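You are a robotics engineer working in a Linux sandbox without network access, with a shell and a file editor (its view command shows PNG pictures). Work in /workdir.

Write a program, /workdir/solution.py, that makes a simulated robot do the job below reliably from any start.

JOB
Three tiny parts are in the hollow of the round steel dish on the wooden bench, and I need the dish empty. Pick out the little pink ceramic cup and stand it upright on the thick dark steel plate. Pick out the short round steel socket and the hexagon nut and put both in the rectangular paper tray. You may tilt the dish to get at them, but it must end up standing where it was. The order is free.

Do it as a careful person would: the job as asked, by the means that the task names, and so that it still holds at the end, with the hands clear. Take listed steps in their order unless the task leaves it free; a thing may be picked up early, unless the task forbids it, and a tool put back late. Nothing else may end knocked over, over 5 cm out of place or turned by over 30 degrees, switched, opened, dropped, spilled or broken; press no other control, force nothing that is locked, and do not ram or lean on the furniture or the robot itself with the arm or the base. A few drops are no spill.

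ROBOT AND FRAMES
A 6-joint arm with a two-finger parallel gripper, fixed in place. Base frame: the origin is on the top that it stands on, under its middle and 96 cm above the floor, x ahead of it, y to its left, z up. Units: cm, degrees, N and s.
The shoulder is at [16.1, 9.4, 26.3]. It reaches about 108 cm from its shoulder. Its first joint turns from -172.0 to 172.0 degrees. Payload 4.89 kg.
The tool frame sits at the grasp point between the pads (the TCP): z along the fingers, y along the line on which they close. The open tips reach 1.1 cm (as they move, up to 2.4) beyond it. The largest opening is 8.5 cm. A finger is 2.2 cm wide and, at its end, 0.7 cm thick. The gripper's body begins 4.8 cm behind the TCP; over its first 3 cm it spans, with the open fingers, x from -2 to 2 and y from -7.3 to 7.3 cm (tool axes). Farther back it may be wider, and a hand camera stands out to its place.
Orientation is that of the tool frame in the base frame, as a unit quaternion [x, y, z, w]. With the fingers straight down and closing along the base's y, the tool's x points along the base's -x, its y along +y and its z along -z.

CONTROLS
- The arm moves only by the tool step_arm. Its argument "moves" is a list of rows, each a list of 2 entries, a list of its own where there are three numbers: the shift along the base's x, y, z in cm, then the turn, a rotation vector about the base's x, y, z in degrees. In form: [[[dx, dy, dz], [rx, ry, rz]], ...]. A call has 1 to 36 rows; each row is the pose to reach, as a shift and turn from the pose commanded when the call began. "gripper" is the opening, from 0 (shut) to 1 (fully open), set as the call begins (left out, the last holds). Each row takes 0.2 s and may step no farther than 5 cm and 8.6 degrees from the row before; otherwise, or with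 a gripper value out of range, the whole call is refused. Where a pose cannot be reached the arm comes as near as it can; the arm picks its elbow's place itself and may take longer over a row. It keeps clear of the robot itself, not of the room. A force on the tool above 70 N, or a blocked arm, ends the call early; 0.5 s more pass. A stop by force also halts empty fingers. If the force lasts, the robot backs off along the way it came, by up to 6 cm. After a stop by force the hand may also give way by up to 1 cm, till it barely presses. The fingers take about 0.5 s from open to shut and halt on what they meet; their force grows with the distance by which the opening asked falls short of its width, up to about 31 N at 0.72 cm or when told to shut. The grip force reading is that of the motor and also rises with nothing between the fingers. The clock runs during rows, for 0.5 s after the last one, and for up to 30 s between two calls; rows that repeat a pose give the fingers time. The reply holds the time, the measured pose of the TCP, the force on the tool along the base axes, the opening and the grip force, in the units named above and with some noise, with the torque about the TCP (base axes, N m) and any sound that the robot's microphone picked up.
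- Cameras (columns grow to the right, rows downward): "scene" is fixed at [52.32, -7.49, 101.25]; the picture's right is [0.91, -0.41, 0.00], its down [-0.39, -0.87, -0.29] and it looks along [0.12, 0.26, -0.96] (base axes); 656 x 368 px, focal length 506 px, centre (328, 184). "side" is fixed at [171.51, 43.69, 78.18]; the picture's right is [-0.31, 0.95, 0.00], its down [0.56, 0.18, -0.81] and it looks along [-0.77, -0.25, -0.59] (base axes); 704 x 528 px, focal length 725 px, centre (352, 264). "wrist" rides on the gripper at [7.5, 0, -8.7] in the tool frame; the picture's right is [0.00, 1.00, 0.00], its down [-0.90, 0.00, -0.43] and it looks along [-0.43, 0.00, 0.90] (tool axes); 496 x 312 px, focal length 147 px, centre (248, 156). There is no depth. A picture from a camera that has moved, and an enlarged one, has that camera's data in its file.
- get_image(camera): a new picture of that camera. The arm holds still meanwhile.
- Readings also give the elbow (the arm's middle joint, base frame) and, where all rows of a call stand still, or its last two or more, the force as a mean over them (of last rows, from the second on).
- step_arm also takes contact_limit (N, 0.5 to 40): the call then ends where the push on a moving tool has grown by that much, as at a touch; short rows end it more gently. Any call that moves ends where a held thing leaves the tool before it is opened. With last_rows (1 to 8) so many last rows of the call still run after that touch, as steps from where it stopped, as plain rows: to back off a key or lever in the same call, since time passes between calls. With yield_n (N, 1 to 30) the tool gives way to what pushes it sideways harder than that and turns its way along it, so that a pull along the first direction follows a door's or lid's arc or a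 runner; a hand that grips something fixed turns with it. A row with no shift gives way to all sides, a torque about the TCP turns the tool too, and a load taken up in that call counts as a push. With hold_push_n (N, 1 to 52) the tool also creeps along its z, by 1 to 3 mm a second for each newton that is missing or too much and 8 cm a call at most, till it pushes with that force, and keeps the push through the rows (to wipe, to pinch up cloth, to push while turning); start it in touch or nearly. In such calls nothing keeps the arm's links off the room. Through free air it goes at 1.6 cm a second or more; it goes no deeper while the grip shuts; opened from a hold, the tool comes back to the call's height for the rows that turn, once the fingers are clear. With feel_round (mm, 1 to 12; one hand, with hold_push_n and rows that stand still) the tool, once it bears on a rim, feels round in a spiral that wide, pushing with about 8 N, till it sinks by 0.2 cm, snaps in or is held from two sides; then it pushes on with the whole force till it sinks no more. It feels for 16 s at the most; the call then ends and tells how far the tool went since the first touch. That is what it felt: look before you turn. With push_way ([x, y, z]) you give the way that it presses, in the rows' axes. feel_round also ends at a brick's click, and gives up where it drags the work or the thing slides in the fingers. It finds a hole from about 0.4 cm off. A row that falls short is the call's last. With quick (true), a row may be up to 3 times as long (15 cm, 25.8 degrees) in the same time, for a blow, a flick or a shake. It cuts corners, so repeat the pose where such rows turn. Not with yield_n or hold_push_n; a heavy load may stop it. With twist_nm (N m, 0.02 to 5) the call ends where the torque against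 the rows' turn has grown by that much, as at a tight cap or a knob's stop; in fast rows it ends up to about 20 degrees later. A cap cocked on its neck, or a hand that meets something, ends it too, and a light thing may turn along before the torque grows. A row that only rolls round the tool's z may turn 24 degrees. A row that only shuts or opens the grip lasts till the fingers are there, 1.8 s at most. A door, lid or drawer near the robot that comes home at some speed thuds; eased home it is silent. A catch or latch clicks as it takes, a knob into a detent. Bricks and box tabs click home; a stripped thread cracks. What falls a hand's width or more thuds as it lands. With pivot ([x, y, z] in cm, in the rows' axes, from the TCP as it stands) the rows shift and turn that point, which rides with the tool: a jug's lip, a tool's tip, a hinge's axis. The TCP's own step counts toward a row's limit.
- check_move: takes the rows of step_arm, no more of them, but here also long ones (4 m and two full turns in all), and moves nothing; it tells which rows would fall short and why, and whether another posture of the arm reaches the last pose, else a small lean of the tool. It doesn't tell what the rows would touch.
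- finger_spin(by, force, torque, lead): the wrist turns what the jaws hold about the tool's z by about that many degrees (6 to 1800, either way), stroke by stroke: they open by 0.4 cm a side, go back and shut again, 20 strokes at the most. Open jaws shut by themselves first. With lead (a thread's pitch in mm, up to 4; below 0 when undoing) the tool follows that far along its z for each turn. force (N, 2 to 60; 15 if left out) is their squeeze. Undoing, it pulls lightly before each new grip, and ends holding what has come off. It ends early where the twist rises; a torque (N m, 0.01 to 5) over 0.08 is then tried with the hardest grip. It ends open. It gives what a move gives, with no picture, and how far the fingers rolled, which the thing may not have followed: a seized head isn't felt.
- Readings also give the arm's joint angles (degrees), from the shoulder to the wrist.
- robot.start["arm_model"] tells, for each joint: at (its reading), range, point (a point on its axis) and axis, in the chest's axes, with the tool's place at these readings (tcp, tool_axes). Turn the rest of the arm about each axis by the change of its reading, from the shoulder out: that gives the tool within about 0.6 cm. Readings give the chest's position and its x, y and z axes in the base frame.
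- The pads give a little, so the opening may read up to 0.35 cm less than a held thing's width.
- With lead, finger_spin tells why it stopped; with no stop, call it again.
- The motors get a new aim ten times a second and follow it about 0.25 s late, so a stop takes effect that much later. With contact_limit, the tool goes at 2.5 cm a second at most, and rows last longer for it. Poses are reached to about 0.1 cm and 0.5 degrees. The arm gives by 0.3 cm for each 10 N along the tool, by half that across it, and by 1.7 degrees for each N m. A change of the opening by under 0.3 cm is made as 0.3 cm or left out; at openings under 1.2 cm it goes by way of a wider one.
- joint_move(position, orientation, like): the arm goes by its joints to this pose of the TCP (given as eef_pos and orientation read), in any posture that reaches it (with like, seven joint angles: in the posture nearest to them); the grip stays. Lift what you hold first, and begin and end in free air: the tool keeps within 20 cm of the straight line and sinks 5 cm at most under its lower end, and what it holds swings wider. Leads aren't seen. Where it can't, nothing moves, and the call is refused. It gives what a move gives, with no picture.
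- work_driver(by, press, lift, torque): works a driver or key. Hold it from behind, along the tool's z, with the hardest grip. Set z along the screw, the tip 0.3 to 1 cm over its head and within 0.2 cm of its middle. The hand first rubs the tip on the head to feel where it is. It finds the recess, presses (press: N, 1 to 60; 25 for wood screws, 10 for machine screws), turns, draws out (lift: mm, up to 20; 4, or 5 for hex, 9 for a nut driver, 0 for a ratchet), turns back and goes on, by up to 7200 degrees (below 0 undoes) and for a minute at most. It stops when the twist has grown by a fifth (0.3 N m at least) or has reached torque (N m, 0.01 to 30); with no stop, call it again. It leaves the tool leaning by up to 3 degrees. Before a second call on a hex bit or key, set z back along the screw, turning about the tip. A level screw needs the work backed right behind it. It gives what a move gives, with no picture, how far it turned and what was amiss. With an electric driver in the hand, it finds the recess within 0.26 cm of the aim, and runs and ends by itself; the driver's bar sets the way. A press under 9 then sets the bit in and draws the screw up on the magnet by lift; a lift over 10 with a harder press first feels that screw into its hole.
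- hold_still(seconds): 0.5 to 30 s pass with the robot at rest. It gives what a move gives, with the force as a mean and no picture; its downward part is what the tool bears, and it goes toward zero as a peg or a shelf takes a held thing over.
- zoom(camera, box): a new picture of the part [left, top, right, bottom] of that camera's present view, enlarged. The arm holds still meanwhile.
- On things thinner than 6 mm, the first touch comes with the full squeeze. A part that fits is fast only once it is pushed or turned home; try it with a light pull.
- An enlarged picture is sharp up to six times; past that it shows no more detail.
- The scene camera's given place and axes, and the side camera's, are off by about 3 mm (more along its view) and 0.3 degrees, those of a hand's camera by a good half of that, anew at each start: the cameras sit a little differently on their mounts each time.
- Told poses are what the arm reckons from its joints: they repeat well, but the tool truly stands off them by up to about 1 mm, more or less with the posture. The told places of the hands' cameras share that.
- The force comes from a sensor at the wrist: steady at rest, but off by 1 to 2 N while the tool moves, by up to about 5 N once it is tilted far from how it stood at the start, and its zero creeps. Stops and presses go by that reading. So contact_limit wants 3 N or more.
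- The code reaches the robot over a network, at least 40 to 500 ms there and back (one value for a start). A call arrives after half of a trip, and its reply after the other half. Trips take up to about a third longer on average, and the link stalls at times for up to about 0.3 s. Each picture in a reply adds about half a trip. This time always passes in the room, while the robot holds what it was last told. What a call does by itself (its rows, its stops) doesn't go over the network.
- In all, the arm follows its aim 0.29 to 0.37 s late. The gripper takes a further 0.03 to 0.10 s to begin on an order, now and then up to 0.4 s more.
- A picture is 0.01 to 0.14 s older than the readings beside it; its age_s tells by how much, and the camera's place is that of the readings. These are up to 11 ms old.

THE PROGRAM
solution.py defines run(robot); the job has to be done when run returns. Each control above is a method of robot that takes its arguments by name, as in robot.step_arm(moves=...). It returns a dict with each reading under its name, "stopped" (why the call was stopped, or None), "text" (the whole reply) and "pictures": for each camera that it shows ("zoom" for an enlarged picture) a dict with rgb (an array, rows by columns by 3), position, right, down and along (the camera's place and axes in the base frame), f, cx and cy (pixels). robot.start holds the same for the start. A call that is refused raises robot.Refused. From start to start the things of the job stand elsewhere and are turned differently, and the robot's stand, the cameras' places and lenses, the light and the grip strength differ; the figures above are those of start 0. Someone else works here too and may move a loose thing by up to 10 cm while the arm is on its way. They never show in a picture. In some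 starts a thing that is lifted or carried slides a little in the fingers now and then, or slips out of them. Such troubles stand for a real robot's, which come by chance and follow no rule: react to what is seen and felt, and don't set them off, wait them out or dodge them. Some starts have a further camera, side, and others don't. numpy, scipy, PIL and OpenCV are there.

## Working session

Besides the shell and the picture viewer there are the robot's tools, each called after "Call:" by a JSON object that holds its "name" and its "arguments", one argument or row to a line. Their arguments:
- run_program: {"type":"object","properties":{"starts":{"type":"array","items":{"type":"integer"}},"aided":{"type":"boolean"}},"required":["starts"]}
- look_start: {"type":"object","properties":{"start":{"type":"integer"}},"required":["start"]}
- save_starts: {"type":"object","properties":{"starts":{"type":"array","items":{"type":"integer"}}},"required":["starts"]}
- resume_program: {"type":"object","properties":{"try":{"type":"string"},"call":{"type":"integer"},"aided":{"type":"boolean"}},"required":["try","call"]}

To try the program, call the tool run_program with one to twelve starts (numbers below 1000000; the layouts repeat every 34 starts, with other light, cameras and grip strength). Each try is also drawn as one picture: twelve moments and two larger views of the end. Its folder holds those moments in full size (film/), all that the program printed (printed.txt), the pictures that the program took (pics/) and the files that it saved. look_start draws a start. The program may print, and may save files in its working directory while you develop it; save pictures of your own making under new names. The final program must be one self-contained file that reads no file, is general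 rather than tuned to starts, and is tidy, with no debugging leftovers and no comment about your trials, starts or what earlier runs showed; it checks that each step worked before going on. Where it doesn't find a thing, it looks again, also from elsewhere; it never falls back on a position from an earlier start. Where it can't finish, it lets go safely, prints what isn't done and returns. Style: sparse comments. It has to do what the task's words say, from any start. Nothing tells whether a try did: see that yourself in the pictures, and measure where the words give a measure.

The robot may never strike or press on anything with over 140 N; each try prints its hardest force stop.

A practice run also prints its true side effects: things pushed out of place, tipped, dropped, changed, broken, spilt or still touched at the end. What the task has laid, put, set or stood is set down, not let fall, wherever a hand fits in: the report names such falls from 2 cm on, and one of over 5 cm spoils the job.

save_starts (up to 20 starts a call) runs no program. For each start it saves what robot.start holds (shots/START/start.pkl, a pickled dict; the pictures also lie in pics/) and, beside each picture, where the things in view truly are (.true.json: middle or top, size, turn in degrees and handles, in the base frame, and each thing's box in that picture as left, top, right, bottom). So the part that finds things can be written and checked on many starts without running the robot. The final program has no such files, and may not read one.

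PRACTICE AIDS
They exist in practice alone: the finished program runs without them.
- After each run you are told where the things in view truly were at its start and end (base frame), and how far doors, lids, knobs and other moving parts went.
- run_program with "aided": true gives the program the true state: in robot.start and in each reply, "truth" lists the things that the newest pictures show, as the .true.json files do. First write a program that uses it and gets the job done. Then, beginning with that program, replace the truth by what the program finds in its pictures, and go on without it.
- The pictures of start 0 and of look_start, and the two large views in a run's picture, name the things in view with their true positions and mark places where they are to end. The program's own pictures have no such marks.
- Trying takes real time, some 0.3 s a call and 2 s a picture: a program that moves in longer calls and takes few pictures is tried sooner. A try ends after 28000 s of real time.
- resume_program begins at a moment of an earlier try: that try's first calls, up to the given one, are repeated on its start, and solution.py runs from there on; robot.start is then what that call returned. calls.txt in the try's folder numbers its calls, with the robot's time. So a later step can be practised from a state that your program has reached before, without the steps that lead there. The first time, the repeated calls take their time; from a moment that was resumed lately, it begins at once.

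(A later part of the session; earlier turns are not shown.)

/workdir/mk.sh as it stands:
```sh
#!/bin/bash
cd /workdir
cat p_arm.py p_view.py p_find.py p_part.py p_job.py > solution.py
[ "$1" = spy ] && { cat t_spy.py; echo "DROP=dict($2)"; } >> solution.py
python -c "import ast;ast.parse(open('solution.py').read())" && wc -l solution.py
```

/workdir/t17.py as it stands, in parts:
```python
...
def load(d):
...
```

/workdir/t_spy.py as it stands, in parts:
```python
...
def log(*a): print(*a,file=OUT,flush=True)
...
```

Call:
{"name": "run_program", "arguments": {
  "starts": [408,409,410,411,412,413,414,415,416,417,418,419],
  "aided": true
}}

```text
start 408: the program ran to its end; ended at 249 s after 146 calls; force stops 0; side effects: none; picture: runs/026_start408/film.png
truly, at the start (base frame, cm): ceramic nozzle middle [80.0, 22.0, -4.2], turned 0.0 degrees; thick steel plate middle [99.6, 21.0, -7.4], turned -114.0 degrees; socket middle [86.0, 20.0, -5.2], turned 0.0 degrees; paper tray middle [54.4, 13.0, -5.5], turned -35.0 degrees; nut middle [81.0, 17.0, -6.2], turned 0.0 degrees; steel parts dish middle [83.0, 20.0, -5.9], turned 0.0 degrees
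truly, at the end (base frame, cm): ceramic nozzle middle [97.3, 22.2, -4.4], turned 44.0 degrees; thick steel plate middle [99.6, 21.0, -7.4], turned -114.0 degrees; socket middle [55.5, 14.3, -6.2], turned 41.0 degrees; paper tray middle [54.4, 13.0, -5.5], turned -35.0 degrees; nut middle [53.4, 11.7, -7.2], turned 55.0 degrees; steel parts dish middle [83.0, 20.0, -5.9], turned 0.0 degrees; right fitting bench drawer middle [82.8, 14.6, -21.9], slid to 0.0 (shut 0.0, open 38.5)
truly, parts that move: right fitting bench drawer slides from 0 (shut) to 385 (open) mm: 0 at the start, 0 to 0 on the way, 0 at the end
MOVED nut [81.0, 17.0, -6.2] -> [86.2, 19.7, -6.2] tilt 0 in pick/close_in tcp [81.05, 17.1, -1.84]
The nut: it is not seen where it was.
Done.

start 409: the program ran to its end; ended at 243 s after 132 calls; force stops 0; side effects: none; picture: runs/026_start409/film.png
truly, at the start (base frame, cm): ceramic nozzle middle [72.0, 25.7, -4.2], turned 0.0 degrees; thick steel plate middle [94.1, 5.3, -7.4], turned -163.0 degrees; socket middle [78.0, 23.7, -5.2], turned 0.0 degrees; paper tray middle [65.6, -2.4, -5.5], turned -128.0 degrees; nut middle [73.0, 20.7, -6.2], turned 0.0 degrees
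truly, at the end (base frame, cm): ceramic nozzle middle [94.7, 3.0, -4.4], turned 33.0 degrees; thick steel plate middle [94.1, 5.3, -7.4], turned -163.0 degrees; socket middle [66.7, -3.5, -6.2], turned -55.0 degrees; paper tray middle [65.6, -2.4, -5.5], turned -128.0 degrees; nut middle [63.9, -1.3, -7.2], turned -98.0 degrees; steel parts dish middle [75.0, 23.7, -5.9], turned 0.0 degrees
SLIDE nut put/approach [-0.01 -0.13  2.19] [ 0.05 -0.04  1.55] at [64.0, -1.2, 1.0] tilt 0 w 1.59
Done.

start 410: the program ran to its end; ended at 275 s after 138 calls; force stops 0; side effects: none; picture: runs/026_start410/film.png
truly, at the start (base frame, cm): ceramic nozzle middle [85.1, 17.0, -4.2], turned 0.0 degrees; thick steel plate middle [105.4, 12.6, -7.4], turned -93.0 degrees; socket middle [91.1, 15.0, -5.2], turned 0.0 degrees; paper tray middle [54.6, 18.4, -5.5], turned -139.0 degrees; nut middle [86.1, 12.0, -6.2], turned 0.0 degrees
truly, at the end (base frame, cm): ceramic nozzle middle [102.8, 12.8, -4.4], turned 26.0 degrees; thick steel plate middle [105.4, 12.6, -7.4], turned -93.0 degrees; socket middle [53.4, 19.9, -6.2], turned -58.0 degrees; paper tray middle [54.6, 18.4, -5.5], turned -139.0 degrees; nut middle [55.8, 17.1, -7.2], turned -108.0 degrees; steel parts dish middle [88.1, 15.0, -5.9], turned 0.0 degrees
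Done.

start 411: the program ran to its end; ended at 252 s after 139 calls; force stops 0; side effects: none; picture: runs/026_start411/film.png
truly, at the start (base frame, cm): ceramic nozzle middle [72.0, 3.8, -4.2], turned 0.0 degrees; thick steel plate middle [102.5, 11.9, -7.4], turned 18.0 degrees; socket middle [78.0, 1.8, -5.2], turned 0.0 degrees; paper tray middle [55.5, -11.4, -5.5], turned -17.0 degrees; nut middle [73.0, -1.2, -6.2], turned 0.0 degrees
truly, at the end (base frame, cm): ceramic nozzle middle [100.5, 8.6, -4.4], turned 36.0 degrees; thick steel plate middle [102.5, 11.9, -7.4], turned 18.0 degrees; socket middle [56.1, -9.9, -6.2], turned -105.0 degrees; paper tray middle [55.5, -11.4, -5.5], turned -18.0 degrees; nut middle [55.1, -13.1, -7.2], turned 13.0 degrees; steel parts dish middle [75.0, 1.8, -5.9], turned 0.0 degrees
Done.

start 412: the program ran to its end; ended at 240 s after 132 calls; force stops 0; side effects: none; picture: runs/026_start412/film.png
truly, at the start (base frame, cm): ceramic nozzle middle [72.0, 0.3, -4.2], turned 0.0 degrees; thick steel plate middle [109.6, 11.5, -7.4], turned 40.0 degrees; socket middle [78.0, -1.7, -5.2], turned 0.0 degrees; paper tray middle [49.0, -14.0, -5.5], turned 157.0 degrees; nut middle [73.0, -4.7, -6.2], turned 0.0 degrees
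truly, at the end (base frame, cm): ceramic nozzle middle [105.6, 11.4, -4.4], turned 38.0 degrees; thick steel plate middle [109.6, 11.5, -7.4], turned 40.0 degrees; socket middle [48.0, -15.6, -6.2], turned 73.0 degrees; paper tray middle [49.0, -14.0, -5.5], turned 157.0 degrees; nut middle [49.6, -12.4, -7.2], turned 8.0 degrees; steel parts dish middle [75.0, -1.7, -5.9], turned 0.0 degrees
truly, parts that move: right fitting bench drawer slides from 0 (shut) to 385 (open) mm: 0 at the start, 0 to 0 on the way, 0 at the end
Done.

start 413: the program ran to its end; ended at 284 s after 132 calls; force stops 0; side effects: none; picture: runs/026_start413/film.png
truly, at the start (base frame, cm): ceramic nozzle middle [77.0, 15.7, -4.2], turned 0.0 degrees; thick steel plate middle [100.6, 28.8, -7.4], turned -50.0 degrees; socket middle [83.0, 13.7, -5.2], turned 0.0 degrees; paper tray middle [68.9, -9.7, -5.5], turned 50.0 degrees; nut middle [78.0, 10.7, -6.2], turned 0.0 degrees; steel parts dish middle [80.0, 13.7, -5.9], turned 0.0 degrees
truly, at the end (base frame, cm): ceramic nozzle middle [98.8, 27.3, -4.4], turned 36.0 degrees; thick steel plate middle [100.6, 28.8, -7.4], turned -50.0 degrees; socket middle [68.5, -9.5, -6.2], turned -14.0 degrees; paper tray middle [68.7, -9.5, -5.5], turned 49.0 degrees; nut middle [68.8, -6.1, -7.2], turned -131.0 degrees; steel parts dish middle [80.0, 13.7, -5.9], turned 0.0 degrees; right fitting bench drawer middle [87.8, 14.6, -21.9], slid to 0.0 (shut 0.0, open 38.5)
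truly, parts that move: right fitting bench drawer slides from 0 (shut) to 385 (open) mm: 0 at the start, 0 to 0 on the way, 0 at the end
Done.

start 414: the program ran to its end; ended at 288 s after 132 calls; force stops 0; side effects: none; picture: runs/026_start414/film.png
truly, at the start (base frame, cm): ceramic nozzle middle [91.0, 12.0, -4.2], turned 0.0 degrees; thick steel plate middle [109.4, 7.7, -7.4], turned -92.0 degrees; socket middle [97.0, 10.0, -5.2], turned 0.0 degrees; paper tray middle [55.0, 0.9, -5.5], turned -98.0 degrees; nut middle [92.0, 7.0, -6.2], turned 0.0 degrees
truly, at the end (base frame, cm): ceramic nozzle middle [106.8, 7.8, -4.4], turned 35.0 degrees; thick steel plate middle [109.4, 7.7, -7.4], turned -92.0 degrees; socket middle [53.0, 1.0, -6.2], turned -9.0 degrees; paper tray middle [55.0, 0.9, -5.5], turned -98.0 degrees; nut middle [56.7, 0.8, -7.2], turned -68.0 degrees; steel parts dish middle [94.0, 10.0, -5.9], turned 0.0 degrees
Done.

start 415: the program ran to its end; ended at 221 s after 132 calls; force stops 0; side effects: none; picture: runs/026_start415/film.png
truly, at the start (base frame, cm): ceramic nozzle middle [77.0, 4.6, -4.2], turned 0.0 degrees; thick steel plate middle [89.5, 21.7, -7.4], turned 170.0 degrees; socket middle [83.0, 2.6, -5.2], turned 0.0 degrees; paper tray middle [57.4, -1.5, -5.5], turned -37.0 degrees; nut middle [78.0, -0.4, -6.2], turned 0.0 degrees; steel parts dish middle [80.0, 2.6, -5.9], turned 0.0 degrees
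truly, at the end (base frame, cm): ceramic nozzle middle [89.9, 24.1, -4.4], turned 46.0 degrees; thick steel plate middle [89.5, 21.7, -7.4], turned 170.0 degrees; socket middle [56.0, -2.8, -6.2], turned 62.0 degrees; paper tray middle [57.4, -1.5, -5.5], turned -37.0 degrees; nut middle [58.3, -0.1, -7.2], turned -6.0 degrees; steel parts dish middle [80.0, 2.6, -5.9], turned 0.0 degrees
Done.

start 416: the program ran to its end; ended at 224 s after 136 calls; force stops 0; side effects: none; picture: runs/026_start416/film.png
truly, at the start (base frame, cm): ceramic nozzle middle [72.0, 17.0, -4.2], turned 0.0 degrees; thick steel plate middle [100.5, 27.0, -7.4], turned 141.0 degrees; socket middle [78.0, 15.0, -5.2], turned 0.0 degrees; paper tray middle [51.0, 7.3, -5.5], turned -98.0 degrees; nut middle [73.0, 12.0, -6.2], turned 0.0 degrees; steel parts dish middle [75.0, 15.0, -5.9], turned 0.0 degrees
truly, at the end (base frame, cm): ceramic nozzle middle [96.6, 26.9, -4.4], turned 47.0 degrees; thick steel plate middle [100.5, 27.0, -7.4], turned 141.0 degrees; socket middle [53.0, 7.1, -6.2], turned -20.0 degrees; paper tray middle [51.0, 7.3, -5.5], turned -98.0 degrees; nut middle [49.2, 7.5, -7.2], turned -67.0 degrees; steel parts dish middle [75.0, 15.0, -5.9], turned 0.0 degrees
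Done.

start 417: the program ran to its end; ended at 250 s after 132 calls; force stops 0; side effects: none; picture: runs/026_start417/film.png
truly, at the start (base frame, cm): ceramic nozzle middle [82.3, 12.0, -4.2], turned 0.0 degrees; thick steel plate middle [109.5, 18.1, -7.4], turned -177.0 degrees; socket middle [88.3, 10.0, -5.2], turned 0.0 degrees; paper tray middle [47.9, -5.2, -5.5], turned 126.0 degrees; nut middle [83.3, 7.0, -6.2], turned 0.0 degrees
truly, at the end (base frame, cm): ceramic nozzle middle [105.2, 15.2, -4.4], turned 39.0 degrees; thick steel plate middle [109.5, 18.1, -7.4], turned -177.0 degrees; socket middle [49.1, -4.1, -6.2], turned 25.0 degrees; paper tray middle [47.9, -5.2, -5.5], turned 126.0 degrees; nut middle [46.3, -6.2, -7.2], turned -23.0 degrees; steel parts dish middle [85.3, 10.0, -5.9], turned 0.0 degrees; right fitting bench drawer middle [82.8, 4.6, -21.9], slid to 0.0 (shut 0.0, open 38.5)
truly, parts that move: right fitting bench drawer slides from 0 (shut) to 385 (open) mm: 0 at the start, 0 to 0 on the way, 0 at the end
Done.

start 418: the program ran to its end; ended at 238 s after 150 calls; force stops 0; side effects: none; picture: runs/026_start418/film.png
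truly, at the start (base frame, cm): ceramic nozzle middle [41.4, -10.3, 3.8], turned -45.0 degrees; thick steel plate middle [56.8, -25.2, 0.6], turned -124.0 degrees; socket middle [44.3, -16.0, 2.8], turned -45.0 degrees; paper tray middle [37.3, 7.7, 2.5], turned -100.0 degrees; nut middle [38.6, -14.5, 1.8], turned -45.0 degrees; steel parts dish middle [42.1, -13.8, 2.1], turned -45.0 degrees; measuring jug middle [63.8, -41.7, 7.3], turned 135.0 degrees
truly, at the end (base frame, cm): ceramic nozzle middle [58.8, -26.5, 3.6], turned 8.0 degrees; thick steel plate middle [56.8, -25.2, 0.6], turned -124.0 degrees; socket middle [35.4, 8.1, 1.8], turned -28.0 degrees; paper tray middle [37.3, 7.7, 2.5], turned -100.0 degrees; nut middle [39.0, 7.5, 0.8], turned -48.0 degrees; steel parts dish middle [42.1, -13.8, 2.1], turned -45.0 degrees
MOVED nut [38.6, -14.5, 1.8] -> [45.6, -14.8, 1.8] tilt 0 in pick/close_in tcp [38.54, -14.54, 6.25]
The nut: it is not seen where it was.
Done.

start 419: the program ran to its end; ended at 357 s after 223 calls; force stops 0; side effects: none; picture: runs/026_start419/film.png
truly, at the start (base frame, cm): ceramic nozzle middle [85.7, 22.0, -4.2], turned 0.0 degrees; thick steel plate middle [102.6, 22.9, -7.4], turned 94.0 degrees; socket middle [91.7, 20.0, -5.2], turned 0.0 degrees; paper tray middle [57.3, 5.5, -5.5], turned 166.0 degrees; nut middle [86.7, 17.0, -6.2], turned 0.0 degrees
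truly, at the end (base frame, cm): ceramic nozzle middle [100.2, 22.8, -4.4], turned 33.0 degrees; thick steel plate middle [102.6, 22.9, -7.4], turned 94.0 degrees; socket middle [57.6, 7.0, -6.8], turned 166.0 degrees; paper tray middle [57.3, 5.5, -5.5], turned 166.0 degrees; nut middle [56.8, 3.7, -7.2], turned 16.0 degrees; steel parts dish middle [88.7, 20.0, -5.9], turned 0.0 degrees
MOVED socket [91.7, 20.0, -5.2] -> [86.4, 20.1, -5.2] tilt 0 in pick/approach tcp [91.65, 19.91, 2.61]
The socket: it is not seen where it was.
SLIDE socket put/approach [0.03 0.01 1.42] [-1.59 -6.32  9.81] at [71.7, 7.5, -7.2] tilt 90 w 0.0
The socket: it slipped from the fingers.
The socket: it slipped from the fingers.
Done.
```

```bash
cd /workdir && grep -v "look\|> best\|candidates\|pic [0-9]\|find_" runs/026_start413/trace.txt | sed 's/stopped in row \([0-9]*\): the force on the tool changed.*po /TOUCH\1 /; s/  */ /g' | cut -c1-170 | grep -n "put\|track \['tray\|approach  \[\|approach \[\|inspect \['tray" | tail -48; python - <<'E'
import pickle
L=pickle.load(open('runs/026_start413/log.pkl','rb'))
last=None
for k,e in enumerate(L):
    t=e['truth'].get('paper tray')
    if t and (t['centre'],t['yaw'])!=last: last=(t['centre'],t['yaw']); print(k,e['tag'],last)
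E
```

```text
33:44 99.2 put/set_down/withdraw/grip [98.62, 27.3, 2.61] [17. 16. -0.] [2.2, 0.5, -1.0] 8.51 
34: > approach [97.94, 23.76, 9.49, 16.9, 20.0, 0.0] 1.2s
36: > approach [95.63, 31.43, 9.49, 16.91, 20.0, 0.0] 1.2s
39: > approach [82.63, 18.38, 6.4, 10.58, 0.0, 0.0] 0.2s
41: > approach [84.09, 10.59, 6.4, 10.63, 0.0, 0.0] 0.2s
45:59 130.8 pick/approach [82.88, 13.88, 2.6] [ 6. -0. 0.] [0.3, -1.0, -0.1] 3.31 
46: > approach ['socket'] [82.89, 13.81, -3.78, 365.99, 0.0, 0.0] 0.6s
54:68 148.5 put/approach [68.6, -9.3, 2.63] [-10. -0. -9.] [-0.4, 0.6, 0.0] 1.84 [-0.14 0.04 1.34] 9
55: > approach [68.6, -9.26, -4.69, 350.14, 0.2, -9.0] 0.7s
57: > track ['tray'] 0.19 0.9s
58:71 154.7 put/set_down [68.6, -9.18, -2.63] [-10. 0. -9.] [-1.0, -0.3, -0.3] 1.84 [-0.13 0.02 1.39] 9
59:72 158.3 put/set_down/lower_and_open [68.61, -9.19, -4.7] [-10. 0. -9.] [-0.6, -0.9, 0.8] 1.84 TOUCH13 [-0.12 0.03 1.41] 9
60:73 159.9 put/set_down/lower_and_open [68.59, -9.18, -4.61] [-10. 0. -9.] [-1.0, -0.2, -0.3] 1.84 [-0.14 0.02 1.4 ] 9
61:74 161.6 put/set_down/lower_and_open/grip [68.59, -9.18, -4.61] [-10. 0. -9.] [-1.1, -0.4, 0.1] 2.92 [-0.19 -0.24 1.65] 0
62:75 164.3 put/set_down/withdraw/rise [68.58, -9.18, 2.57] [-10. 0. -9.] [-1.0, -0.5, -0.5] 2.92 
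63:76 166.2 put/set_down/withdraw/grip [68.6, -9.19, 2.65] [-10. 0. -9.] [-1.0, 0.1, -0.4] 8.49 
64: > approach [72.79, -6.1, 6.4, -8.63, 0.0, 0.0] 0.4s
65: > track ['tray'] 0.16 0.8s
66: > approach [70.08, -0.52, 7.84, -8.54, 10.0, 0.0] 0.3s
67: > track ['tray'] 0.08 0.9s
68: > inspect ['tray'] {'socket': 'socket(0.44 [68.63 -9.44 -7.5 ] y18 U)'} 5.2s
69: > approach [84.1, 10.51, 6.4, 10.57, 0.0, 0.0] 0.2s
71: > approach [82.62, 18.3, 6.4, 10.52, 0.0, 0.0] 0.2s
75:91 194.4 pick/approach [77.95, 10.84, 2.62] [60. -0. -0.] [0.8, 0.5, 0.0] 3.29 
76: > approach ['nut'] [77.94, 10.83, -3.91, 60.66, 0.0, 0.0] 0.8s
86:101 215.9 put/approach [68.99, -6.36, 2.63] [-70. 0. -0.] [0.2, 0.2, -0.6] 1.61 [0.07 0.04 2.13] 0
87: > approach [69.0, -6.35, -5.06, 289.81, 0.31, 0.0] 0.3s
89: > track ['tray'] 0.02 0.6s
90:103 220.7 put/set_down [69.0, -6.36, -2.96] [-70. 0. 0.] [0.0, 0.2, 0.5] 1.61 [0.07 0.01 2.14] 0
91:104 224.3 put/set_down/lower_and_open [68.99, -6.33, -5.03] [-70. 0. 0.] [0.6, 0.1, 0.8] 1.61 TOUCH13 [0.04 0.02 2.17] 0
92:105 225.8 put/set_down/lower_and_open [68.99, -6.34, -4.95] [-70. 0. 0.] [-0.2, -0.2, 0.4] 1.61 [0.05 0.02 2.15] 0
93:106 227.5 put/set_down/lower_and_open/grip [68.99, -6.34, -4.95] [-70. 0. 0.] [-0.1, 0.2, 0.2] 2.71 [ 0.31 -0.1 2.25] 0
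94:107 230.2 put/set_down/withdraw/rise [69.0, -6.33, 2.62] [-70. 1. 0.] [-0.1, 0.2, -1.3] 2.71 
95:108 232.1 put/set_down/withdraw/grip [69.0, -6.33, 2.61] [-70. 0. 0.] [0.1, 0.0, -1.2] 8.49 
96: > approach [72.89, -5.91, 6.4, -8.46, 0.0, 0.0] 0.3s
97: > track ['tray'] 0.25 0.7s
98: > approach [69.89, -0.28, 7.84, -8.35, 10.0, 0.0] 0.3s
99: > track ['tray'] 0.08 1.1s
100: > inspect ['tray'] {'nut': 'nut(0.49 [68.77 -5.92 -7.5 ] y16 U)', 'socket': 'socket(0.45 [68.43 -9.25 -7.5 ] y17 U)'} 6.6s
101: > approach [84.08, 10.5, 6.4, 10.57, 0.0, 0.0] 0.2s
103: > approach [82.64, 18.3, 6.4, 10.52, 0.0, 0.0] 0.1s
106: > approach [97.92, 23.85, 9.49, 16.96, 20.0, 0.0] 0.7s
108: > approach [95.63, 31.44, 9.49, 16.91, 20.0, 0.0] 0.6s
111: > approach [72.68, -5.69, 6.4, -8.3, 0.0, 0.0] 0.2s
112: > track ['tray'] 0.07 0.7s
113: > approach [69.87, -0.29, 7.84, -8.35, 10.0, 0.0] 0.3s
114: > track ['tray'] 0.1 1.1s
115: > inspect ['tray'] {'nut': 'nut(0.48 [68.78 -5.93 -7.5 ] y16 U)', 'socket': 'socket(0.45 [68.43 -9.24 -7.5 ] y16 U)'} 5.1s
0 survey/find_dish/look ([68.9, -9.7, -5.5], 50.0)
30 inspect/look ([68.7, -9.5, -5.5], 49.0)
```

Call:
{"name": "run_program", "arguments": {
  "starts": [420,421,422,423,424,425,426,427,428,429,430,431],
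  "aided": true
}}

```text
start 420: the program ran to its end; ended at 231 s after 146 calls; force stops 0; side effects: none; picture: runs/027_start420/film.png
truly, at the start (base frame, cm): ceramic nozzle middle [42.9, -11.8, 3.8], turned -45.0 degrees; thick steel plate middle [60.2, -20.1, 0.6], turned -144.0 degrees; socket middle [45.8, -17.4, 2.8], turned -45.0 degrees; paper tray middle [29.3, -25.0, 2.5], turned 20.0 degrees; nut middle [40.1, -16.0, 1.8], turned -45.0 degrees
truly, at the end (base frame, cm): ceramic nozzle middle [61.6, -22.1, 3.6], turned 10.0 degrees; thick steel plate middle [60.2, -20.1, 0.6], turned -144.0 degrees; socket middle [28.3, -23.3, 1.8], turned -86.0 degrees; paper tray middle [29.3, -25.0, 2.5], turned 20.0 degrees; nut middle [29.7, -26.7, 0.8], turned -130.0 degrees; steel parts dish middle [43.6, -15.3, 2.1], turned -45.0 degrees; measuring jug middle [65.3, -43.2, 7.3], turned 135.0 degrees
MOVED nut [40.1, -16.0, 1.8] -> [46.4, -14.0, 1.8] tilt 0 in pick/close_in tcp [40.01, -15.96, 6.27]
The nut: it is not seen where it was.
Done.

start 421: the program ran to its end; ended at 298 s after 186 calls; force stops 0; side effects: none; picture: runs/027_start421/film.png
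truly, at the start (base frame, cm): ceramic nozzle middle [78.6, 22.0, -4.2], turned 0.0 degrees; thick steel plate middle [96.0, 27.6, -7.4], turned 99.0 degrees; socket middle [84.6, 20.0, -5.2], turned 0.0 degrees; paper tray middle [55.2, 12.1, -5.5], turned 121.0 degrees; nut middle [79.6, 17.0, -6.2], turned 0.0 degrees
truly, at the end (base frame, cm): ceramic nozzle middle [93.5, 27.3, -4.4], turned 48.0 degrees; thick steel plate middle [96.0, 27.6, -7.4], turned 99.0 degrees; socket middle [53.6, 11.2, -6.2], turned 22.0 degrees; paper tray middle [55.2, 12.1, -5.5], turned 121.0 degrees; nut middle [56.6, 13.0, -7.2], turned -29.0 degrees; steel parts dish middle [81.6, 20.0, -5.9], turned 0.0 degrees
SLIDE socket put/approach [-0.17 -0.05  1.26] [-3.07 -0.78  9.04] at [61.5, 14.1, -6.6] tilt 0 w 0.0
The socket: it slipped from the fingers.
MOVED nut [79.6, 17.0, -6.2] -> [82.1, 23.2, -6.2] tilt 0 in pick/close_in tcp [79.53, 17.09, -1.93]
The nut: it is not seen where it was.
Done.

start 422: the program ran to its end; ended at 279 s after 134 calls; force stops 0; side effects: none; picture: runs/027_start422/film.png
truly, at the start (base frame, cm): ceramic nozzle middle [22.0, -26.4, 3.8], turned -90.0 degrees; thick steel plate middle [31.2, -50.4, 0.6], turned 67.0 degrees; socket middle [20.0, -32.4, 2.8], turned -90.0 degrees; paper tray middle [31.8, 1.1, 2.5], turned -180.0 degrees; nut middle [17.0, -27.4, 1.8], turned -90.0 degrees; steel parts dish middle [20.0, -29.4, 2.1], turned -90.0 degrees
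truly, at the end (base frame, cm): ceramic nozzle middle [33.4, -51.4, 3.6], turned -31.0 degrees; thick steel plate middle [31.2, -50.4, 0.6], turned 67.0 degrees; socket middle [33.8, 1.1, 1.8], turned -47.0 degrees; paper tray middle [31.8, 1.1, 2.5], turned -180.0 degrees; nut middle [29.4, -0.5, 0.8], turned -148.0 degrees; steel parts dish middle [20.0, -29.4, 2.1], turned -90.0 degrees
Done.

start 423: the program ran to its end; ended at 252 s after 150 calls; force stops 0; side effects: none; picture: runs/027_start423/film.png
truly, at the start (base frame, cm): ceramic nozzle middle [72.0, 27.0, -4.2], turned 0.0 degrees; thick steel plate middle [93.6, 15.4, -7.4], turned 88.0 degrees; socket middle [78.0, 25.0, -5.2], turned 0.0 degrees; paper tray middle [49.7, 15.4, -5.5], turned 42.0 degrees; nut middle [73.0, 22.0, -6.2], turned 0.0 degrees
truly, at the end (base frame, cm): ceramic nozzle middle [91.1, 15.6, -4.4], turned 42.0 degrees; thick steel plate middle [93.6, 15.4, -7.4], turned 88.0 degrees; socket middle [50.8, 14.1, -6.2], turned -17.0 degrees; paper tray middle [49.7, 15.4, -5.5], turned 42.0 degrees; nut middle [48.5, 16.7, -7.2], turned -108.0 degrees; steel parts dish middle [75.0, 25.0, -5.9], turned 0.0 degrees
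MOVED socket [78.0, 25.0, -5.2] -> [71.3, 25.2, -5.2] tilt 0 in pick/close_in tcp [77.88, 24.94, 0.41]
The socket: it is not seen where it was.
Done.

start 424: the program ran to its end; ended at 258 s after 136 calls; force stops 0; side effects: none; picture: runs/027_start424/film.png
truly, at the start (base frame, cm): ceramic nozzle middle [81.2, 22.0, -4.2], turned 0.0 degrees; thick steel plate middle [102.8, 21.5, -7.4], turned -88.0 degrees; socket middle [87.2, 20.0, -5.2], turned 0.0 degrees; paper tray middle [53.2, 13.4, -5.5], turned 21.0 degrees; nut middle [82.2, 17.0, -6.2], turned 0.0 degrees
truly, at the end (base frame, cm): ceramic nozzle middle [100.3, 21.5, -4.4], turned 32.0 degrees; thick steel plate middle [102.8, 21.5, -7.4], turned -88.0 degrees; socket middle [52.4, 15.1, -6.2], turned -79.0 degrees; paper tray middle [53.2, 13.4, -5.5], turned 21.0 degrees; nut middle [53.8, 11.7, -7.2], turned 51.0 degrees; steel parts dish middle [84.2, 20.0, -5.9], turned 0.0 degrees
Done.

start 425: the program ran to its end; ended at 255 s after 147 calls; force stops 0; side effects: none; picture: runs/027_start425/film.png
truly, at the start (base frame, cm): ceramic nozzle middle [72.0, -2.5, -4.2], turned 0.0 degrees; thick steel plate middle [105.1, 9.8, -7.4], turned 96.0 degrees; socket middle [78.0, -4.5, -5.2], turned 0.0 degrees; paper tray middle [50.8, -11.9, -5.5], turned 127.0 degrees; nut middle [73.0, -7.5, -6.2], turned 0.0 degrees; steel parts dish middle [75.0, -4.5, -5.9], turned 0.0 degrees
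truly, at the end (base frame, cm): ceramic nozzle middle [102.4, 9.5, -4.4], turned 24.0 degrees; thick steel plate middle [105.1, 9.8, -7.4], turned 96.0 degrees; socket middle [52.0, -10.6, -6.2], turned 97.0 degrees; paper tray middle [50.8, -11.9, -5.5], turned 127.0 degrees; nut middle [49.2, -12.9, -7.2], turned -22.0 degrees; steel parts dish middle [75.0, -4.5, -5.9], turned 0.0 degrees
MOVED socket [78.0, -4.5, -5.2] -> [72.7, -2.3, -5.2] tilt 0 in pick/approach tcp [77.87, -4.5, 2.6]
The socket: it is not seen where it was.
Done.

start 426: the program ran to its end; ended at 239 s after 133 calls; force stops 0; side effects: none; picture: runs/027_start426/film.png
truly, at the start (base frame, cm): ceramic nozzle middle [61.2, -17.0, 3.8], turned -180.0 degrees; thick steel plate middle [19.4, -27.6, 0.6], turned -161.0 degrees; socket middle [55.2, -15.0, 2.8], turned -180.0 degrees; paper tray middle [78.5, -15.0, 2.5], turned -28.0 degrees; nut middle [60.2, -12.0, 1.8], turned -180.0 degrees; measuring jug middle [23.3, -10.6, 7.3], turned 0.0 degrees
truly, at the end (base frame, cm): ceramic nozzle middle [20.2, -30.1, 3.6], turned 171.0 degrees; thick steel plate middle [19.4, -27.6, 0.6], turned -161.0 degrees; socket middle [79.3, -13.1, 1.8], turned -105.0 degrees; paper tray middle [78.5, -15.0, 2.5], turned -28.0 degrees; nut middle [77.7, -16.5, 0.8], turned -178.0 degrees; steel parts dish middle [58.2, -15.0, 2.1], turned -180.0 degrees
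Done.

start 427: the program ran to its end; ended at 244 s after 136 calls; force stops 0; side effects: none; picture: runs/027_start427/film.png
truly, at the start (base frame, cm): ceramic nozzle middle [72.0, 15.6, -4.2], turned 0.0 degrees; thick steel plate middle [95.1, 27.5, -7.4], turned -23.0 degrees; socket middle [78.0, 13.6, -5.2], turned 0.0 degrees; paper tray middle [65.0, -6.0, -5.5], turned 155.0 degrees; nut middle [73.0, 10.6, -6.2], turned 0.0 degrees; steel parts dish middle [75.0, 13.6, -5.9], turned 0.0 degrees
truly, at the end (base frame, cm): ceramic nozzle middle [94.1, 25.1, -4.4], turned 46.0 degrees; thick steel plate middle [95.1, 27.5, -7.4], turned -23.0 degrees; socket middle [65.8, -4.4, -6.2], turned 53.0 degrees; paper tray middle [65.0, -6.0, -5.5], turned 155.0 degrees; nut middle [64.1, -7.8, -7.2], turned 5.0 degrees; steel parts dish middle [75.0, 13.6, -5.9], turned 0.0 degrees
Done.

start 428: the program ran to its end; ended at 230 s after 134 calls; force stops 0; side effects: none; picture: runs/027_start428/film.png
truly, at the start (base frame, cm): ceramic nozzle middle [76.7, 22.0, -4.2], turned 0.0 degrees; thick steel plate middle [93.8, 20.0, -7.4], turned -90.0 degrees; socket middle [82.7, 20.0, -5.2], turned 0.0 degrees; paper tray middle [46.7, 28.8, -5.5], turned 108.0 degrees; nut middle [77.7, 17.0, -6.2], turned 0.0 degrees
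truly, at the end (base frame, cm): ceramic nozzle middle [91.4, 19.9, -4.4], turned 44.0 degrees; thick steel plate middle [93.8, 20.0, -7.4], turned -90.0 degrees; socket middle [45.0, 27.9, -6.2], turned 3.0 degrees; paper tray middle [46.7, 28.8, -5.5], turned 108.0 degrees; nut middle [48.4, 29.3, -7.2], turned -43.0 degrees; steel parts dish middle [79.7, 20.0, -5.9], turned 0.0 degrees
Done.

start 429: the program ran to its end; ended at 289 s after 152 calls; force stops 0; side effects: none; picture: runs/027_start429/film.png
truly, at the start (base frame, cm): ceramic nozzle middle [77.2, 22.0, -4.2], turned 0.0 degrees; thick steel plate middle [103.6, 31.4, -7.4], turned -39.0 degrees; socket middle [83.2, 20.0, -5.2], turned 0.0 degrees; paper tray middle [72.0, 1.4, -5.5], turned 94.0 degrees; nut middle [78.2, 17.0, -6.2], turned 0.0 degrees
truly, at the end (base frame, cm): ceramic nozzle middle [101.8, 28.9, -4.4], turned 48.0 degrees; thick steel plate middle [103.6, 31.4, -7.4], turned -39.0 degrees; socket middle [73.5, 1.3, -6.2], turned 12.0 degrees; paper tray middle [72.0, 1.4, -5.5], turned 94.0 degrees; nut middle [70.2, 1.2, -7.2], turned -56.0 degrees; steel parts dish middle [80.2, 20.0, -5.9], turned 0.0 degrees; measuring jug middle [115.1, 15.6, -0.7], turned 180.0 degrees
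MOVED socket [83.2, 20.0, -5.2] -> [76.3, 20.3, -5.2] tilt 0 in pick/close_in tcp [83.23, 19.98, 0.4]
The socket: it is not seen where it was.
Done.

start 430: the program ran to its end; ended at 265 s after 151 calls; force stops 0; side effects: none; picture: runs/027_start430/film.png
truly, at the start (base frame, cm): ceramic nozzle middle [72.0, 16.7, -4.2], turned 0.0 degrees; thick steel plate middle [100.4, 27.8, -7.4], turned -42.0 degrees; socket middle [78.0, 14.7, -5.2], turned 0.0 degrees; paper tray middle [63.3, 29.8, -5.5], turned 172.0 degrees; nut middle [73.0, 11.7, -6.2], turned 0.0 degrees
truly, at the end (base frame, cm): ceramic nozzle middle [96.5, 28.0, -4.4], turned 48.0 degrees; thick steel plate middle [100.4, 27.8, -7.4], turned -42.0 degrees; socket middle [63.2, 31.5, -6.8], turned 172.0 degrees; paper tray middle [63.3, 29.8, -5.5], turned 172.0 degrees; nut middle [60.5, 28.5, -7.2], turned 21.0 degrees; steel parts dish middle [75.0, 14.7, -5.9], turned 0.0 degrees
The socket: it slipped from the fingers.
Done.

start 431: the program ran to its end; ended at 237 s after 132 calls; force stops 0; side effects: none; picture: runs/027_start431/film.png
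truly, at the start (base frame, cm): ceramic nozzle middle [43.3, -12.2, 3.8], turned -45.0 degrees; thick steel plate middle [45.5, -37.2, 0.6], turned -151.0 degrees; socket middle [46.2, -17.9, 2.8], turned -45.0 degrees; paper tray middle [30.6, 10.6, 2.5], turned 120.0 degrees; nut middle [40.5, -16.5, 1.8], turned -45.0 degrees; bench grinder plug middle [45.1, -78.0, 22.0], turned 135.0 degrees; measuring jug middle [65.7, -43.6, 7.3], turned 135.0 degrees; steel parts dish middle [44.1, -15.7, 2.1], turned -45.0 degrees
truly, at the end (base frame, cm): ceramic nozzle middle [46.7, -39.3, 3.6], turned -9.0 degrees; thick steel plate middle [45.5, -37.2, 0.6], turned -151.0 degrees; socket middle [31.7, 11.3, 1.8], turned 12.0 degrees; paper tray middle [30.6, 10.6, 2.5], turned 120.0 degrees; nut middle [29.0, 9.7, 0.8], turned -31.0 degrees; steel parts dish middle [44.1, -15.7, 2.1], turned -45.0 degrees
Done.
```

```bash
cd /workdir && ./mk.sh && cp solution.py final_v1.py && grep -n "truth\|open(\|pickle\|Spy" solution.py
```

```text
1225 solution.py
1143:            self.lower_and_open(pose[2] - 2)
1147:    def lower_and_open(self, lowest):
1173:                    self.lower_and_open(self.bench.z)
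```

Call:
{"name": "run_program", "arguments": {
  "starts": [1044,1045,1046,1048,1049,1050,1051,1052,1054,1057,1064,1072]
}}

```text
start 1044: the program ran to its end; ended at 249 s after 132 calls; force stops 0; side effects: none; picture: runs/028_start1044/film.png
truly, at the start (base frame, cm): ceramic nozzle middle [72.0, 13.2, -4.2], turned 0.0 degrees; thick steel plate middle [93.6, 26.2, -7.4], turned -87.0 degrees; socket middle [78.0, 11.2, -5.2], turned 0.0 degrees; paper tray middle [46.2, -7.2, -5.5], turned -74.0 degrees; nut middle [73.0, 8.2, -6.2], turned 0.0 degrees
truly, at the end (base frame, cm): ceramic nozzle middle [91.1, 26.1, -4.4], turned 48.0 degrees; thick steel plate middle [93.6, 26.2, -7.4], turned -87.0 degrees; socket middle [44.5, -7.9, -6.2], turned 6.0 degrees; paper tray middle [46.2, -7.2, -5.5], turned -74.0 degrees; nut middle [47.8, -6.7, -7.2], turned -44.0 degrees; steel parts dish middle [75.0, 11.2, -5.9], turned 0.0 degrees
truly, parts that move: right fitting bench drawer slides from 0 (shut) to 385 (open) mm: 0 at the start, 0 to 0 on the way, 0 at the end
Done.

start 1045: the program ran to its end; ended at 233 s after 136 calls; force stops 0; side effects: none; picture: runs/028_start1045/film.png
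truly, at the start (base frame, cm): ceramic nozzle middle [79.1, 17.0, -4.2], turned 0.0 degrees; thick steel plate middle [99.3, 9.7, -7.4], turned 72.0 degrees; socket middle [85.1, 15.0, -5.2], turned 0.0 degrees; paper tray middle [58.9, 22.2, -5.5], turned 36.0 degrees; nut middle [80.1, 12.0, -6.2], turned 0.0 degrees
truly, at the end (base frame, cm): ceramic nozzle middle [96.8, 10.5, -4.4], turned 37.0 degrees; thick steel plate middle [99.3, 9.7, -7.4], turned 72.0 degrees; socket middle [57.8, 23.8, -6.2], turned -63.0 degrees; paper tray middle [58.9, 22.2, -5.5], turned 36.0 degrees; nut middle [59.9, 20.6, -7.2], turned -114.0 degrees; steel parts dish middle [82.1, 15.0, -5.9], turned 0.0 degrees
Done.

start 1046: the program ran to its end; ended at 267 s after 158 calls; force stops 0; side effects: none; picture: runs/028_start1046/film.png
truly, at the start (base frame, cm): ceramic nozzle middle [82.1, 22.0, -4.2], turned 0.0 degrees; thick steel plate middle [105.1, 25.0, -7.4], turned 90.0 degrees; socket middle [88.1, 20.0, -5.2], turned 0.0 degrees; paper tray middle [60.2, -3.5, -5.5], turned 4.0 degrees; nut middle [83.1, 17.0, -6.2], turned 0.0 degrees
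truly, at the end (base frame, cm): ceramic nozzle middle [102.7, 24.9, -4.4], turned 45.0 degrees; thick steel plate middle [105.1, 25.0, -7.4], turned 90.0 degrees; socket middle [60.3, -5.2, -6.2], turned -96.0 degrees; paper tray middle [60.2, -3.5, -5.5], turned 4.0 degrees; nut middle [60.0, -1.7, -7.2], turned 35.0 degrees; steel parts dish middle [85.1, 20.0, -5.9], turned 0.0 degrees; right fitting bench drawer middle [87.8, 14.6, -21.9], slid to 0.0 (shut 0.0, open 38.5)
truly, parts that move: right fitting bench drawer slides from 0 (shut) to 385 (open) mm: 0 at the start, 0 to 0 on the way, 0 at the end
The nut: it slipped from the fingers.
Done.

start 1048: the program ran to its end; ended at 249 s after 143 calls; force stops 0; side effects: none; picture: runs/028_start1048/film.png
truly, at the start (base frame, cm): ceramic nozzle middle [72.0, 12.5, -4.2], turned 0.0 degrees; thick steel plate middle [103.0, 24.3, -7.4], turned 26.0 degrees; socket middle [78.0, 10.5, -5.2], turned 0.0 degrees; paper tray middle [51.3, -13.0, -5.5], turned 176.0 degrees; nut middle [73.0, 7.5, -6.2], turned 0.0 degrees
truly, at the end (base frame, cm): ceramic nozzle middle [100.5, 25.9, -4.4], turned 35.0 degrees; thick steel plate middle [103.0, 24.3, -7.4], turned 26.0 degrees; socket middle [51.4, -11.5, -6.2], turned -104.0 degrees; paper tray middle [51.3, -13.0, -5.5], turned 176.0 degrees; nut middle [51.1, -15.1, -7.2], turned 25.0 degrees; steel parts dish middle [75.0, 10.5, -5.9], turned 0.0 degrees
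Done.

start 1049: the program ran to its end; ended at 275 s after 133 calls; force stops 0; side effects: none; picture: runs/028_start1049/film.png
truly, at the start (base frame, cm): ceramic nozzle middle [41.6, -10.4, 3.8], turned -45.0 degrees; thick steel plate middle [52.8, -27.1, 0.6], turned 61.0 degrees; socket middle [44.4, -16.1, 2.8], turned -45.0 degrees; paper tray middle [28.9, 10.3, 2.5], turned 73.0 degrees; nut middle [38.8, -14.7, 1.8], turned -45.0 degrees; steel parts dish middle [42.3, -14.0, 2.1], turned -45.0 degrees; measuring jug middle [64.0, -41.9, 7.3], turned 135.0 degrees
truly, at the end (base frame, cm): ceramic nozzle middle [55.0, -28.2, 3.6], turned 4.0 degrees; thick steel plate middle [52.8, -27.1, 0.6], turned 61.0 degrees; socket middle [30.3, 9.5, 1.8], turned -31.0 degrees; paper tray middle [28.9, 10.3, 2.5], turned 73.0 degrees; nut middle [27.0, 10.9, 0.8], turned -78.0 degrees; steel parts dish middle [42.3, -14.0, 2.1], turned -45.0 degrees; right fitting bench drawer middle [33.5, -12.8, -13.9], slid to 0.0 (shut 0.0, open 38.5)
truly, parts that move: right fitting bench drawer slides from 0 (shut) to 385 (open) mm: 0 at the start, 0 to 0 on the way, 0 at the end
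Done.

start 1050: the program ran to its end; ended at 253 s after 146 calls; force stops 0; side effects: none; picture: runs/028_start1050/film.png
truly, at the start (base frame, cm): ceramic nozzle middle [21.9, -35.5, 3.8], turned -90.0 degrees; thick steel plate middle [30.2, -62.8, 0.6], turned -115.0 degrees; socket middle [19.9, -41.5, 2.8], turned -90.0 degrees; paper tray middle [23.7, -19.1, 2.5], turned 165.0 degrees; nut middle [16.9, -36.5, 1.8], turned -90.0 degrees
truly, at the end (base frame, cm): ceramic nozzle middle [32.5, -63.8, 3.6], turned -37.0 degrees; thick steel plate middle [30.2, -62.8, 0.6], turned -115.0 degrees; socket middle [23.0, -20.3, 1.8], turned -118.0 degrees; paper tray middle [23.7, -19.1, 2.5], turned 165.0 degrees; nut middle [24.1, -17.2, 0.8], turned -103.0 degrees; steel parts dish middle [19.9, -38.5, 2.1], turned -90.0 degrees; right fitting bench drawer middle [14.5, -32.7, -13.9], slid to 0.0 (shut 0.0, open 38.5)
truly, parts that move: right fitting bench drawer slides from 0 (shut) to 385 (open) mm: 0 at the start, 0 to 0 on the way, 0 at the end; left fitting bench drawer slides from 0 (shut) to 385 (open) mm: 0 at the start, 0 to 0 on the way, 0 at the end
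The nut: it is not seen where it was.
Done.

start 1051: the program ran to its end; ended at 273 s after 150 calls; force stops 0; side effects: none; picture: runs/028_start1051/film.png
truly, at the start (base frame, cm): ceramic nozzle middle [77.0, 22.0, -4.2], turned 0.0 degrees; thick steel plate middle [96.6, 22.8, -7.4], turned -73.0 degrees; socket middle [83.0, 20.0, -5.2], turned 0.0 degrees; paper tray middle [58.2, -3.4, -5.5], turned 24.0 degrees; nut middle [78.0, 17.0, -6.2], turned 0.0 degrees; steel parts dish middle [80.0, 20.0, -5.9], turned 0.0 degrees
truly, at the end (base frame, cm): ceramic nozzle middle [94.2, 22.0, -4.4], turned 45.0 degrees; thick steel plate middle [96.6, 22.8, -7.4], turned -73.0 degrees; socket middle [58.8, -5.4, -6.2], turned -51.0 degrees; paper tray middle [58.2, -3.4, -5.5], turned 24.0 degrees; nut middle [57.4, -1.8, -7.2], turned -126.0 degrees; steel parts dish middle [80.0, 20.0, -5.9], turned 0.0 degrees; right fitting bench drawer middle [82.8, 14.6, -21.9], slid to 0.0 (shut 0.0, open 38.5)
truly, parts that move: right fitting bench drawer slides from 0 (shut) to 385 (open) mm: 0 at the start, 0 to 0 on the way, 0 at the end
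The socket: it slipped from the fingers.
Done.

start 1052: the program ran to its end; ended at 262 s after 132 calls; force stops 0; side effects: none; picture: runs/028_start1052/film.png
truly, at the start (base frame, cm): ceramic nozzle middle [72.0, 6.7, -4.2], turned 0.0 degrees; thick steel plate middle [95.1, 15.2, -7.4], turned 14.0 degrees; socket middle [78.0, 4.7, -5.2], turned 0.0 degrees; paper tray middle [66.0, -11.9, -5.5], turned -108.0 degrees; nut middle [73.0, 1.7, -6.2], turned 0.0 degrees; steel parts dish middle [75.0, 4.7, -5.9], turned 0.0 degrees
truly, at the end (base frame, cm): ceramic nozzle middle [95.6, 12.8, -4.4], turned 38.0 degrees; thick steel plate middle [95.1, 15.2, -7.4], turned 14.0 degrees; socket middle [64.0, -11.5, -6.2], turned -26.0 degrees; paper tray middle [66.0, -11.8, -5.5], turned -108.0 degrees; nut middle [66.9, -14.6, -7.2], turned -79.0 degrees; steel parts dish middle [75.0, 4.7, -5.9], turned 0.0 degrees; measuring jug middle [110.0, 0.3, -0.7], turned -180.0 degrees
Done.

start 1054: the program ran to its end; ended at 226 s after 132 calls; force stops 0; side effects: none; picture: runs/028_start1054/film.png
truly, at the start (base frame, cm): ceramic nozzle middle [80.0, 22.0, -4.2], turned 0.0 degrees; thick steel plate middle [99.6, 21.0, -7.4], turned -114.0 degrees; socket middle [86.0, 20.0, -5.2], turned 0.0 degrees; paper tray middle [54.4, 13.0, -5.5], turned -35.0 degrees; nut middle [81.0, 17.0, -6.2], turned 0.0 degrees
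truly, at the end (base frame, cm): ceramic nozzle middle [97.2, 22.1, -4.4], turned 44.0 degrees; thick steel plate middle [99.6, 21.0, -7.4], turned -114.0 degrees; socket middle [55.1, 14.6, -6.2], turned 42.0 degrees; paper tray middle [54.4, 13.0, -5.5], turned -35.0 degrees; nut middle [53.2, 11.5, -7.2], turned -5.0 degrees; steel parts dish middle [83.0, 20.0, -5.9], turned 0.0 degrees; right fitting bench drawer middle [82.8, 14.6, -21.9], slid to 0.0 (shut 0.0, open 38.5)
truly, parts that move: right fitting bench drawer slides from 0 (shut) to 385 (open) mm: 0 at the start, 0 to 0 on the way, 0 at the end
Done.

start 1057: the program ran to its end; ended at 278 s after 138 calls; force stops 0; side effects: none; picture: runs/028_start1057/film.png
truly, at the start (base frame, cm): ceramic nozzle middle [72.0, 3.8, -4.2], turned 0.0 degrees; thick steel plate middle [102.5, 11.9, -7.4], turned 18.0 degrees; socket middle [78.0, 1.8, -5.2], turned 0.0 degrees; paper tray middle [55.5, -11.4, -5.5], turned -17.0 degrees; nut middle [73.0, -1.2, -6.2], turned 0.0 degrees
truly, at the end (base frame, cm): ceramic nozzle middle [98.9, 13.3, -4.4], turned 39.0 degrees; thick steel plate middle [102.5, 11.9, -7.4], turned 18.0 degrees; socket middle [55.7, -9.9, -6.2], turned 74.0 degrees; paper tray middle [55.5, -11.4, -5.5], turned -18.0 degrees; nut middle [54.9, -13.2, -7.2], turned 13.0 degrees; steel parts dish middle [75.0, 1.8, -5.9], turned 0.0 degrees
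Done.

start 1064: the program ran to its end; ended at 208 s after 132 calls; force stops 0; side effects: none; picture: runs/028_start1064/film.png
truly, at the start (base frame, cm): ceramic nozzle middle [41.4, -10.3, 3.8], turned -45.0 degrees; thick steel plate middle [56.8, -25.2, 0.6], turned -124.0 degrees; socket middle [44.3, -16.0, 2.8], turned -45.0 degrees; paper tray middle [37.3, 7.7, 2.5], turned -100.0 degrees; nut middle [38.6, -14.6, 1.8], turned -45.0 degrees; steel parts dish middle [42.1, -13.8, 2.1], turned -45.0 degrees
truly, at the end (base frame, cm): ceramic nozzle middle [58.9, -26.5, 3.6], turned 8.0 degrees; thick steel plate middle [56.8, -25.2, 0.6], turned -124.0 degrees; socket middle [35.3, 7.7, 1.8], turned -29.0 degrees; paper tray middle [37.3, 7.7, 2.5], turned -100.0 degrees; nut middle [39.0, 7.4, 0.8], turned -70.0 degrees; steel parts dish middle [42.1, -13.8, 2.1], turned -45.0 degrees
Done.

start 1072: the program ran to its end; ended at 304 s after 155 calls; force stops 0; side effects: none; picture: runs/028_start1072/film.png
truly, at the start (base frame, cm): ceramic nozzle middle [61.2, -17.0, 3.8], turned -180.0 degrees; thick steel plate middle [19.4, -27.6, 0.6], turned -161.0 degrees; socket middle [55.2, -15.0, 2.8], turned -180.0 degrees; paper tray middle [78.5, -15.0, 2.5], turned -28.0 degrees; nut middle [60.2, -12.0, 1.8], turned -180.0 degrees; measuring jug middle [23.3, -10.6, 7.3], turned 0.0 degrees
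truly, at the end (base frame, cm): ceramic nozzle middle [18.9, -30.5, 3.6], turned 143.0 degrees; thick steel plate middle [19.4, -27.6, 0.6], turned -161.0 degrees; socket middle [79.3, -13.5, 1.8], turned -107.0 degrees; paper tray middle [78.5, -15.0, 2.5], turned -28.0 degrees; nut middle [77.6, -16.6, 0.8], turned -178.0 degrees; steel parts dish middle [58.2, -15.0, 2.1], turned -180.0 degrees
truly, parts that move: right fitting bench drawer slides from 0 (shut) to 385 (open) mm: 0 at the start, 0 to 0 on the way, 0 at the end
The nut: it is not seen where it was.
Done.
```

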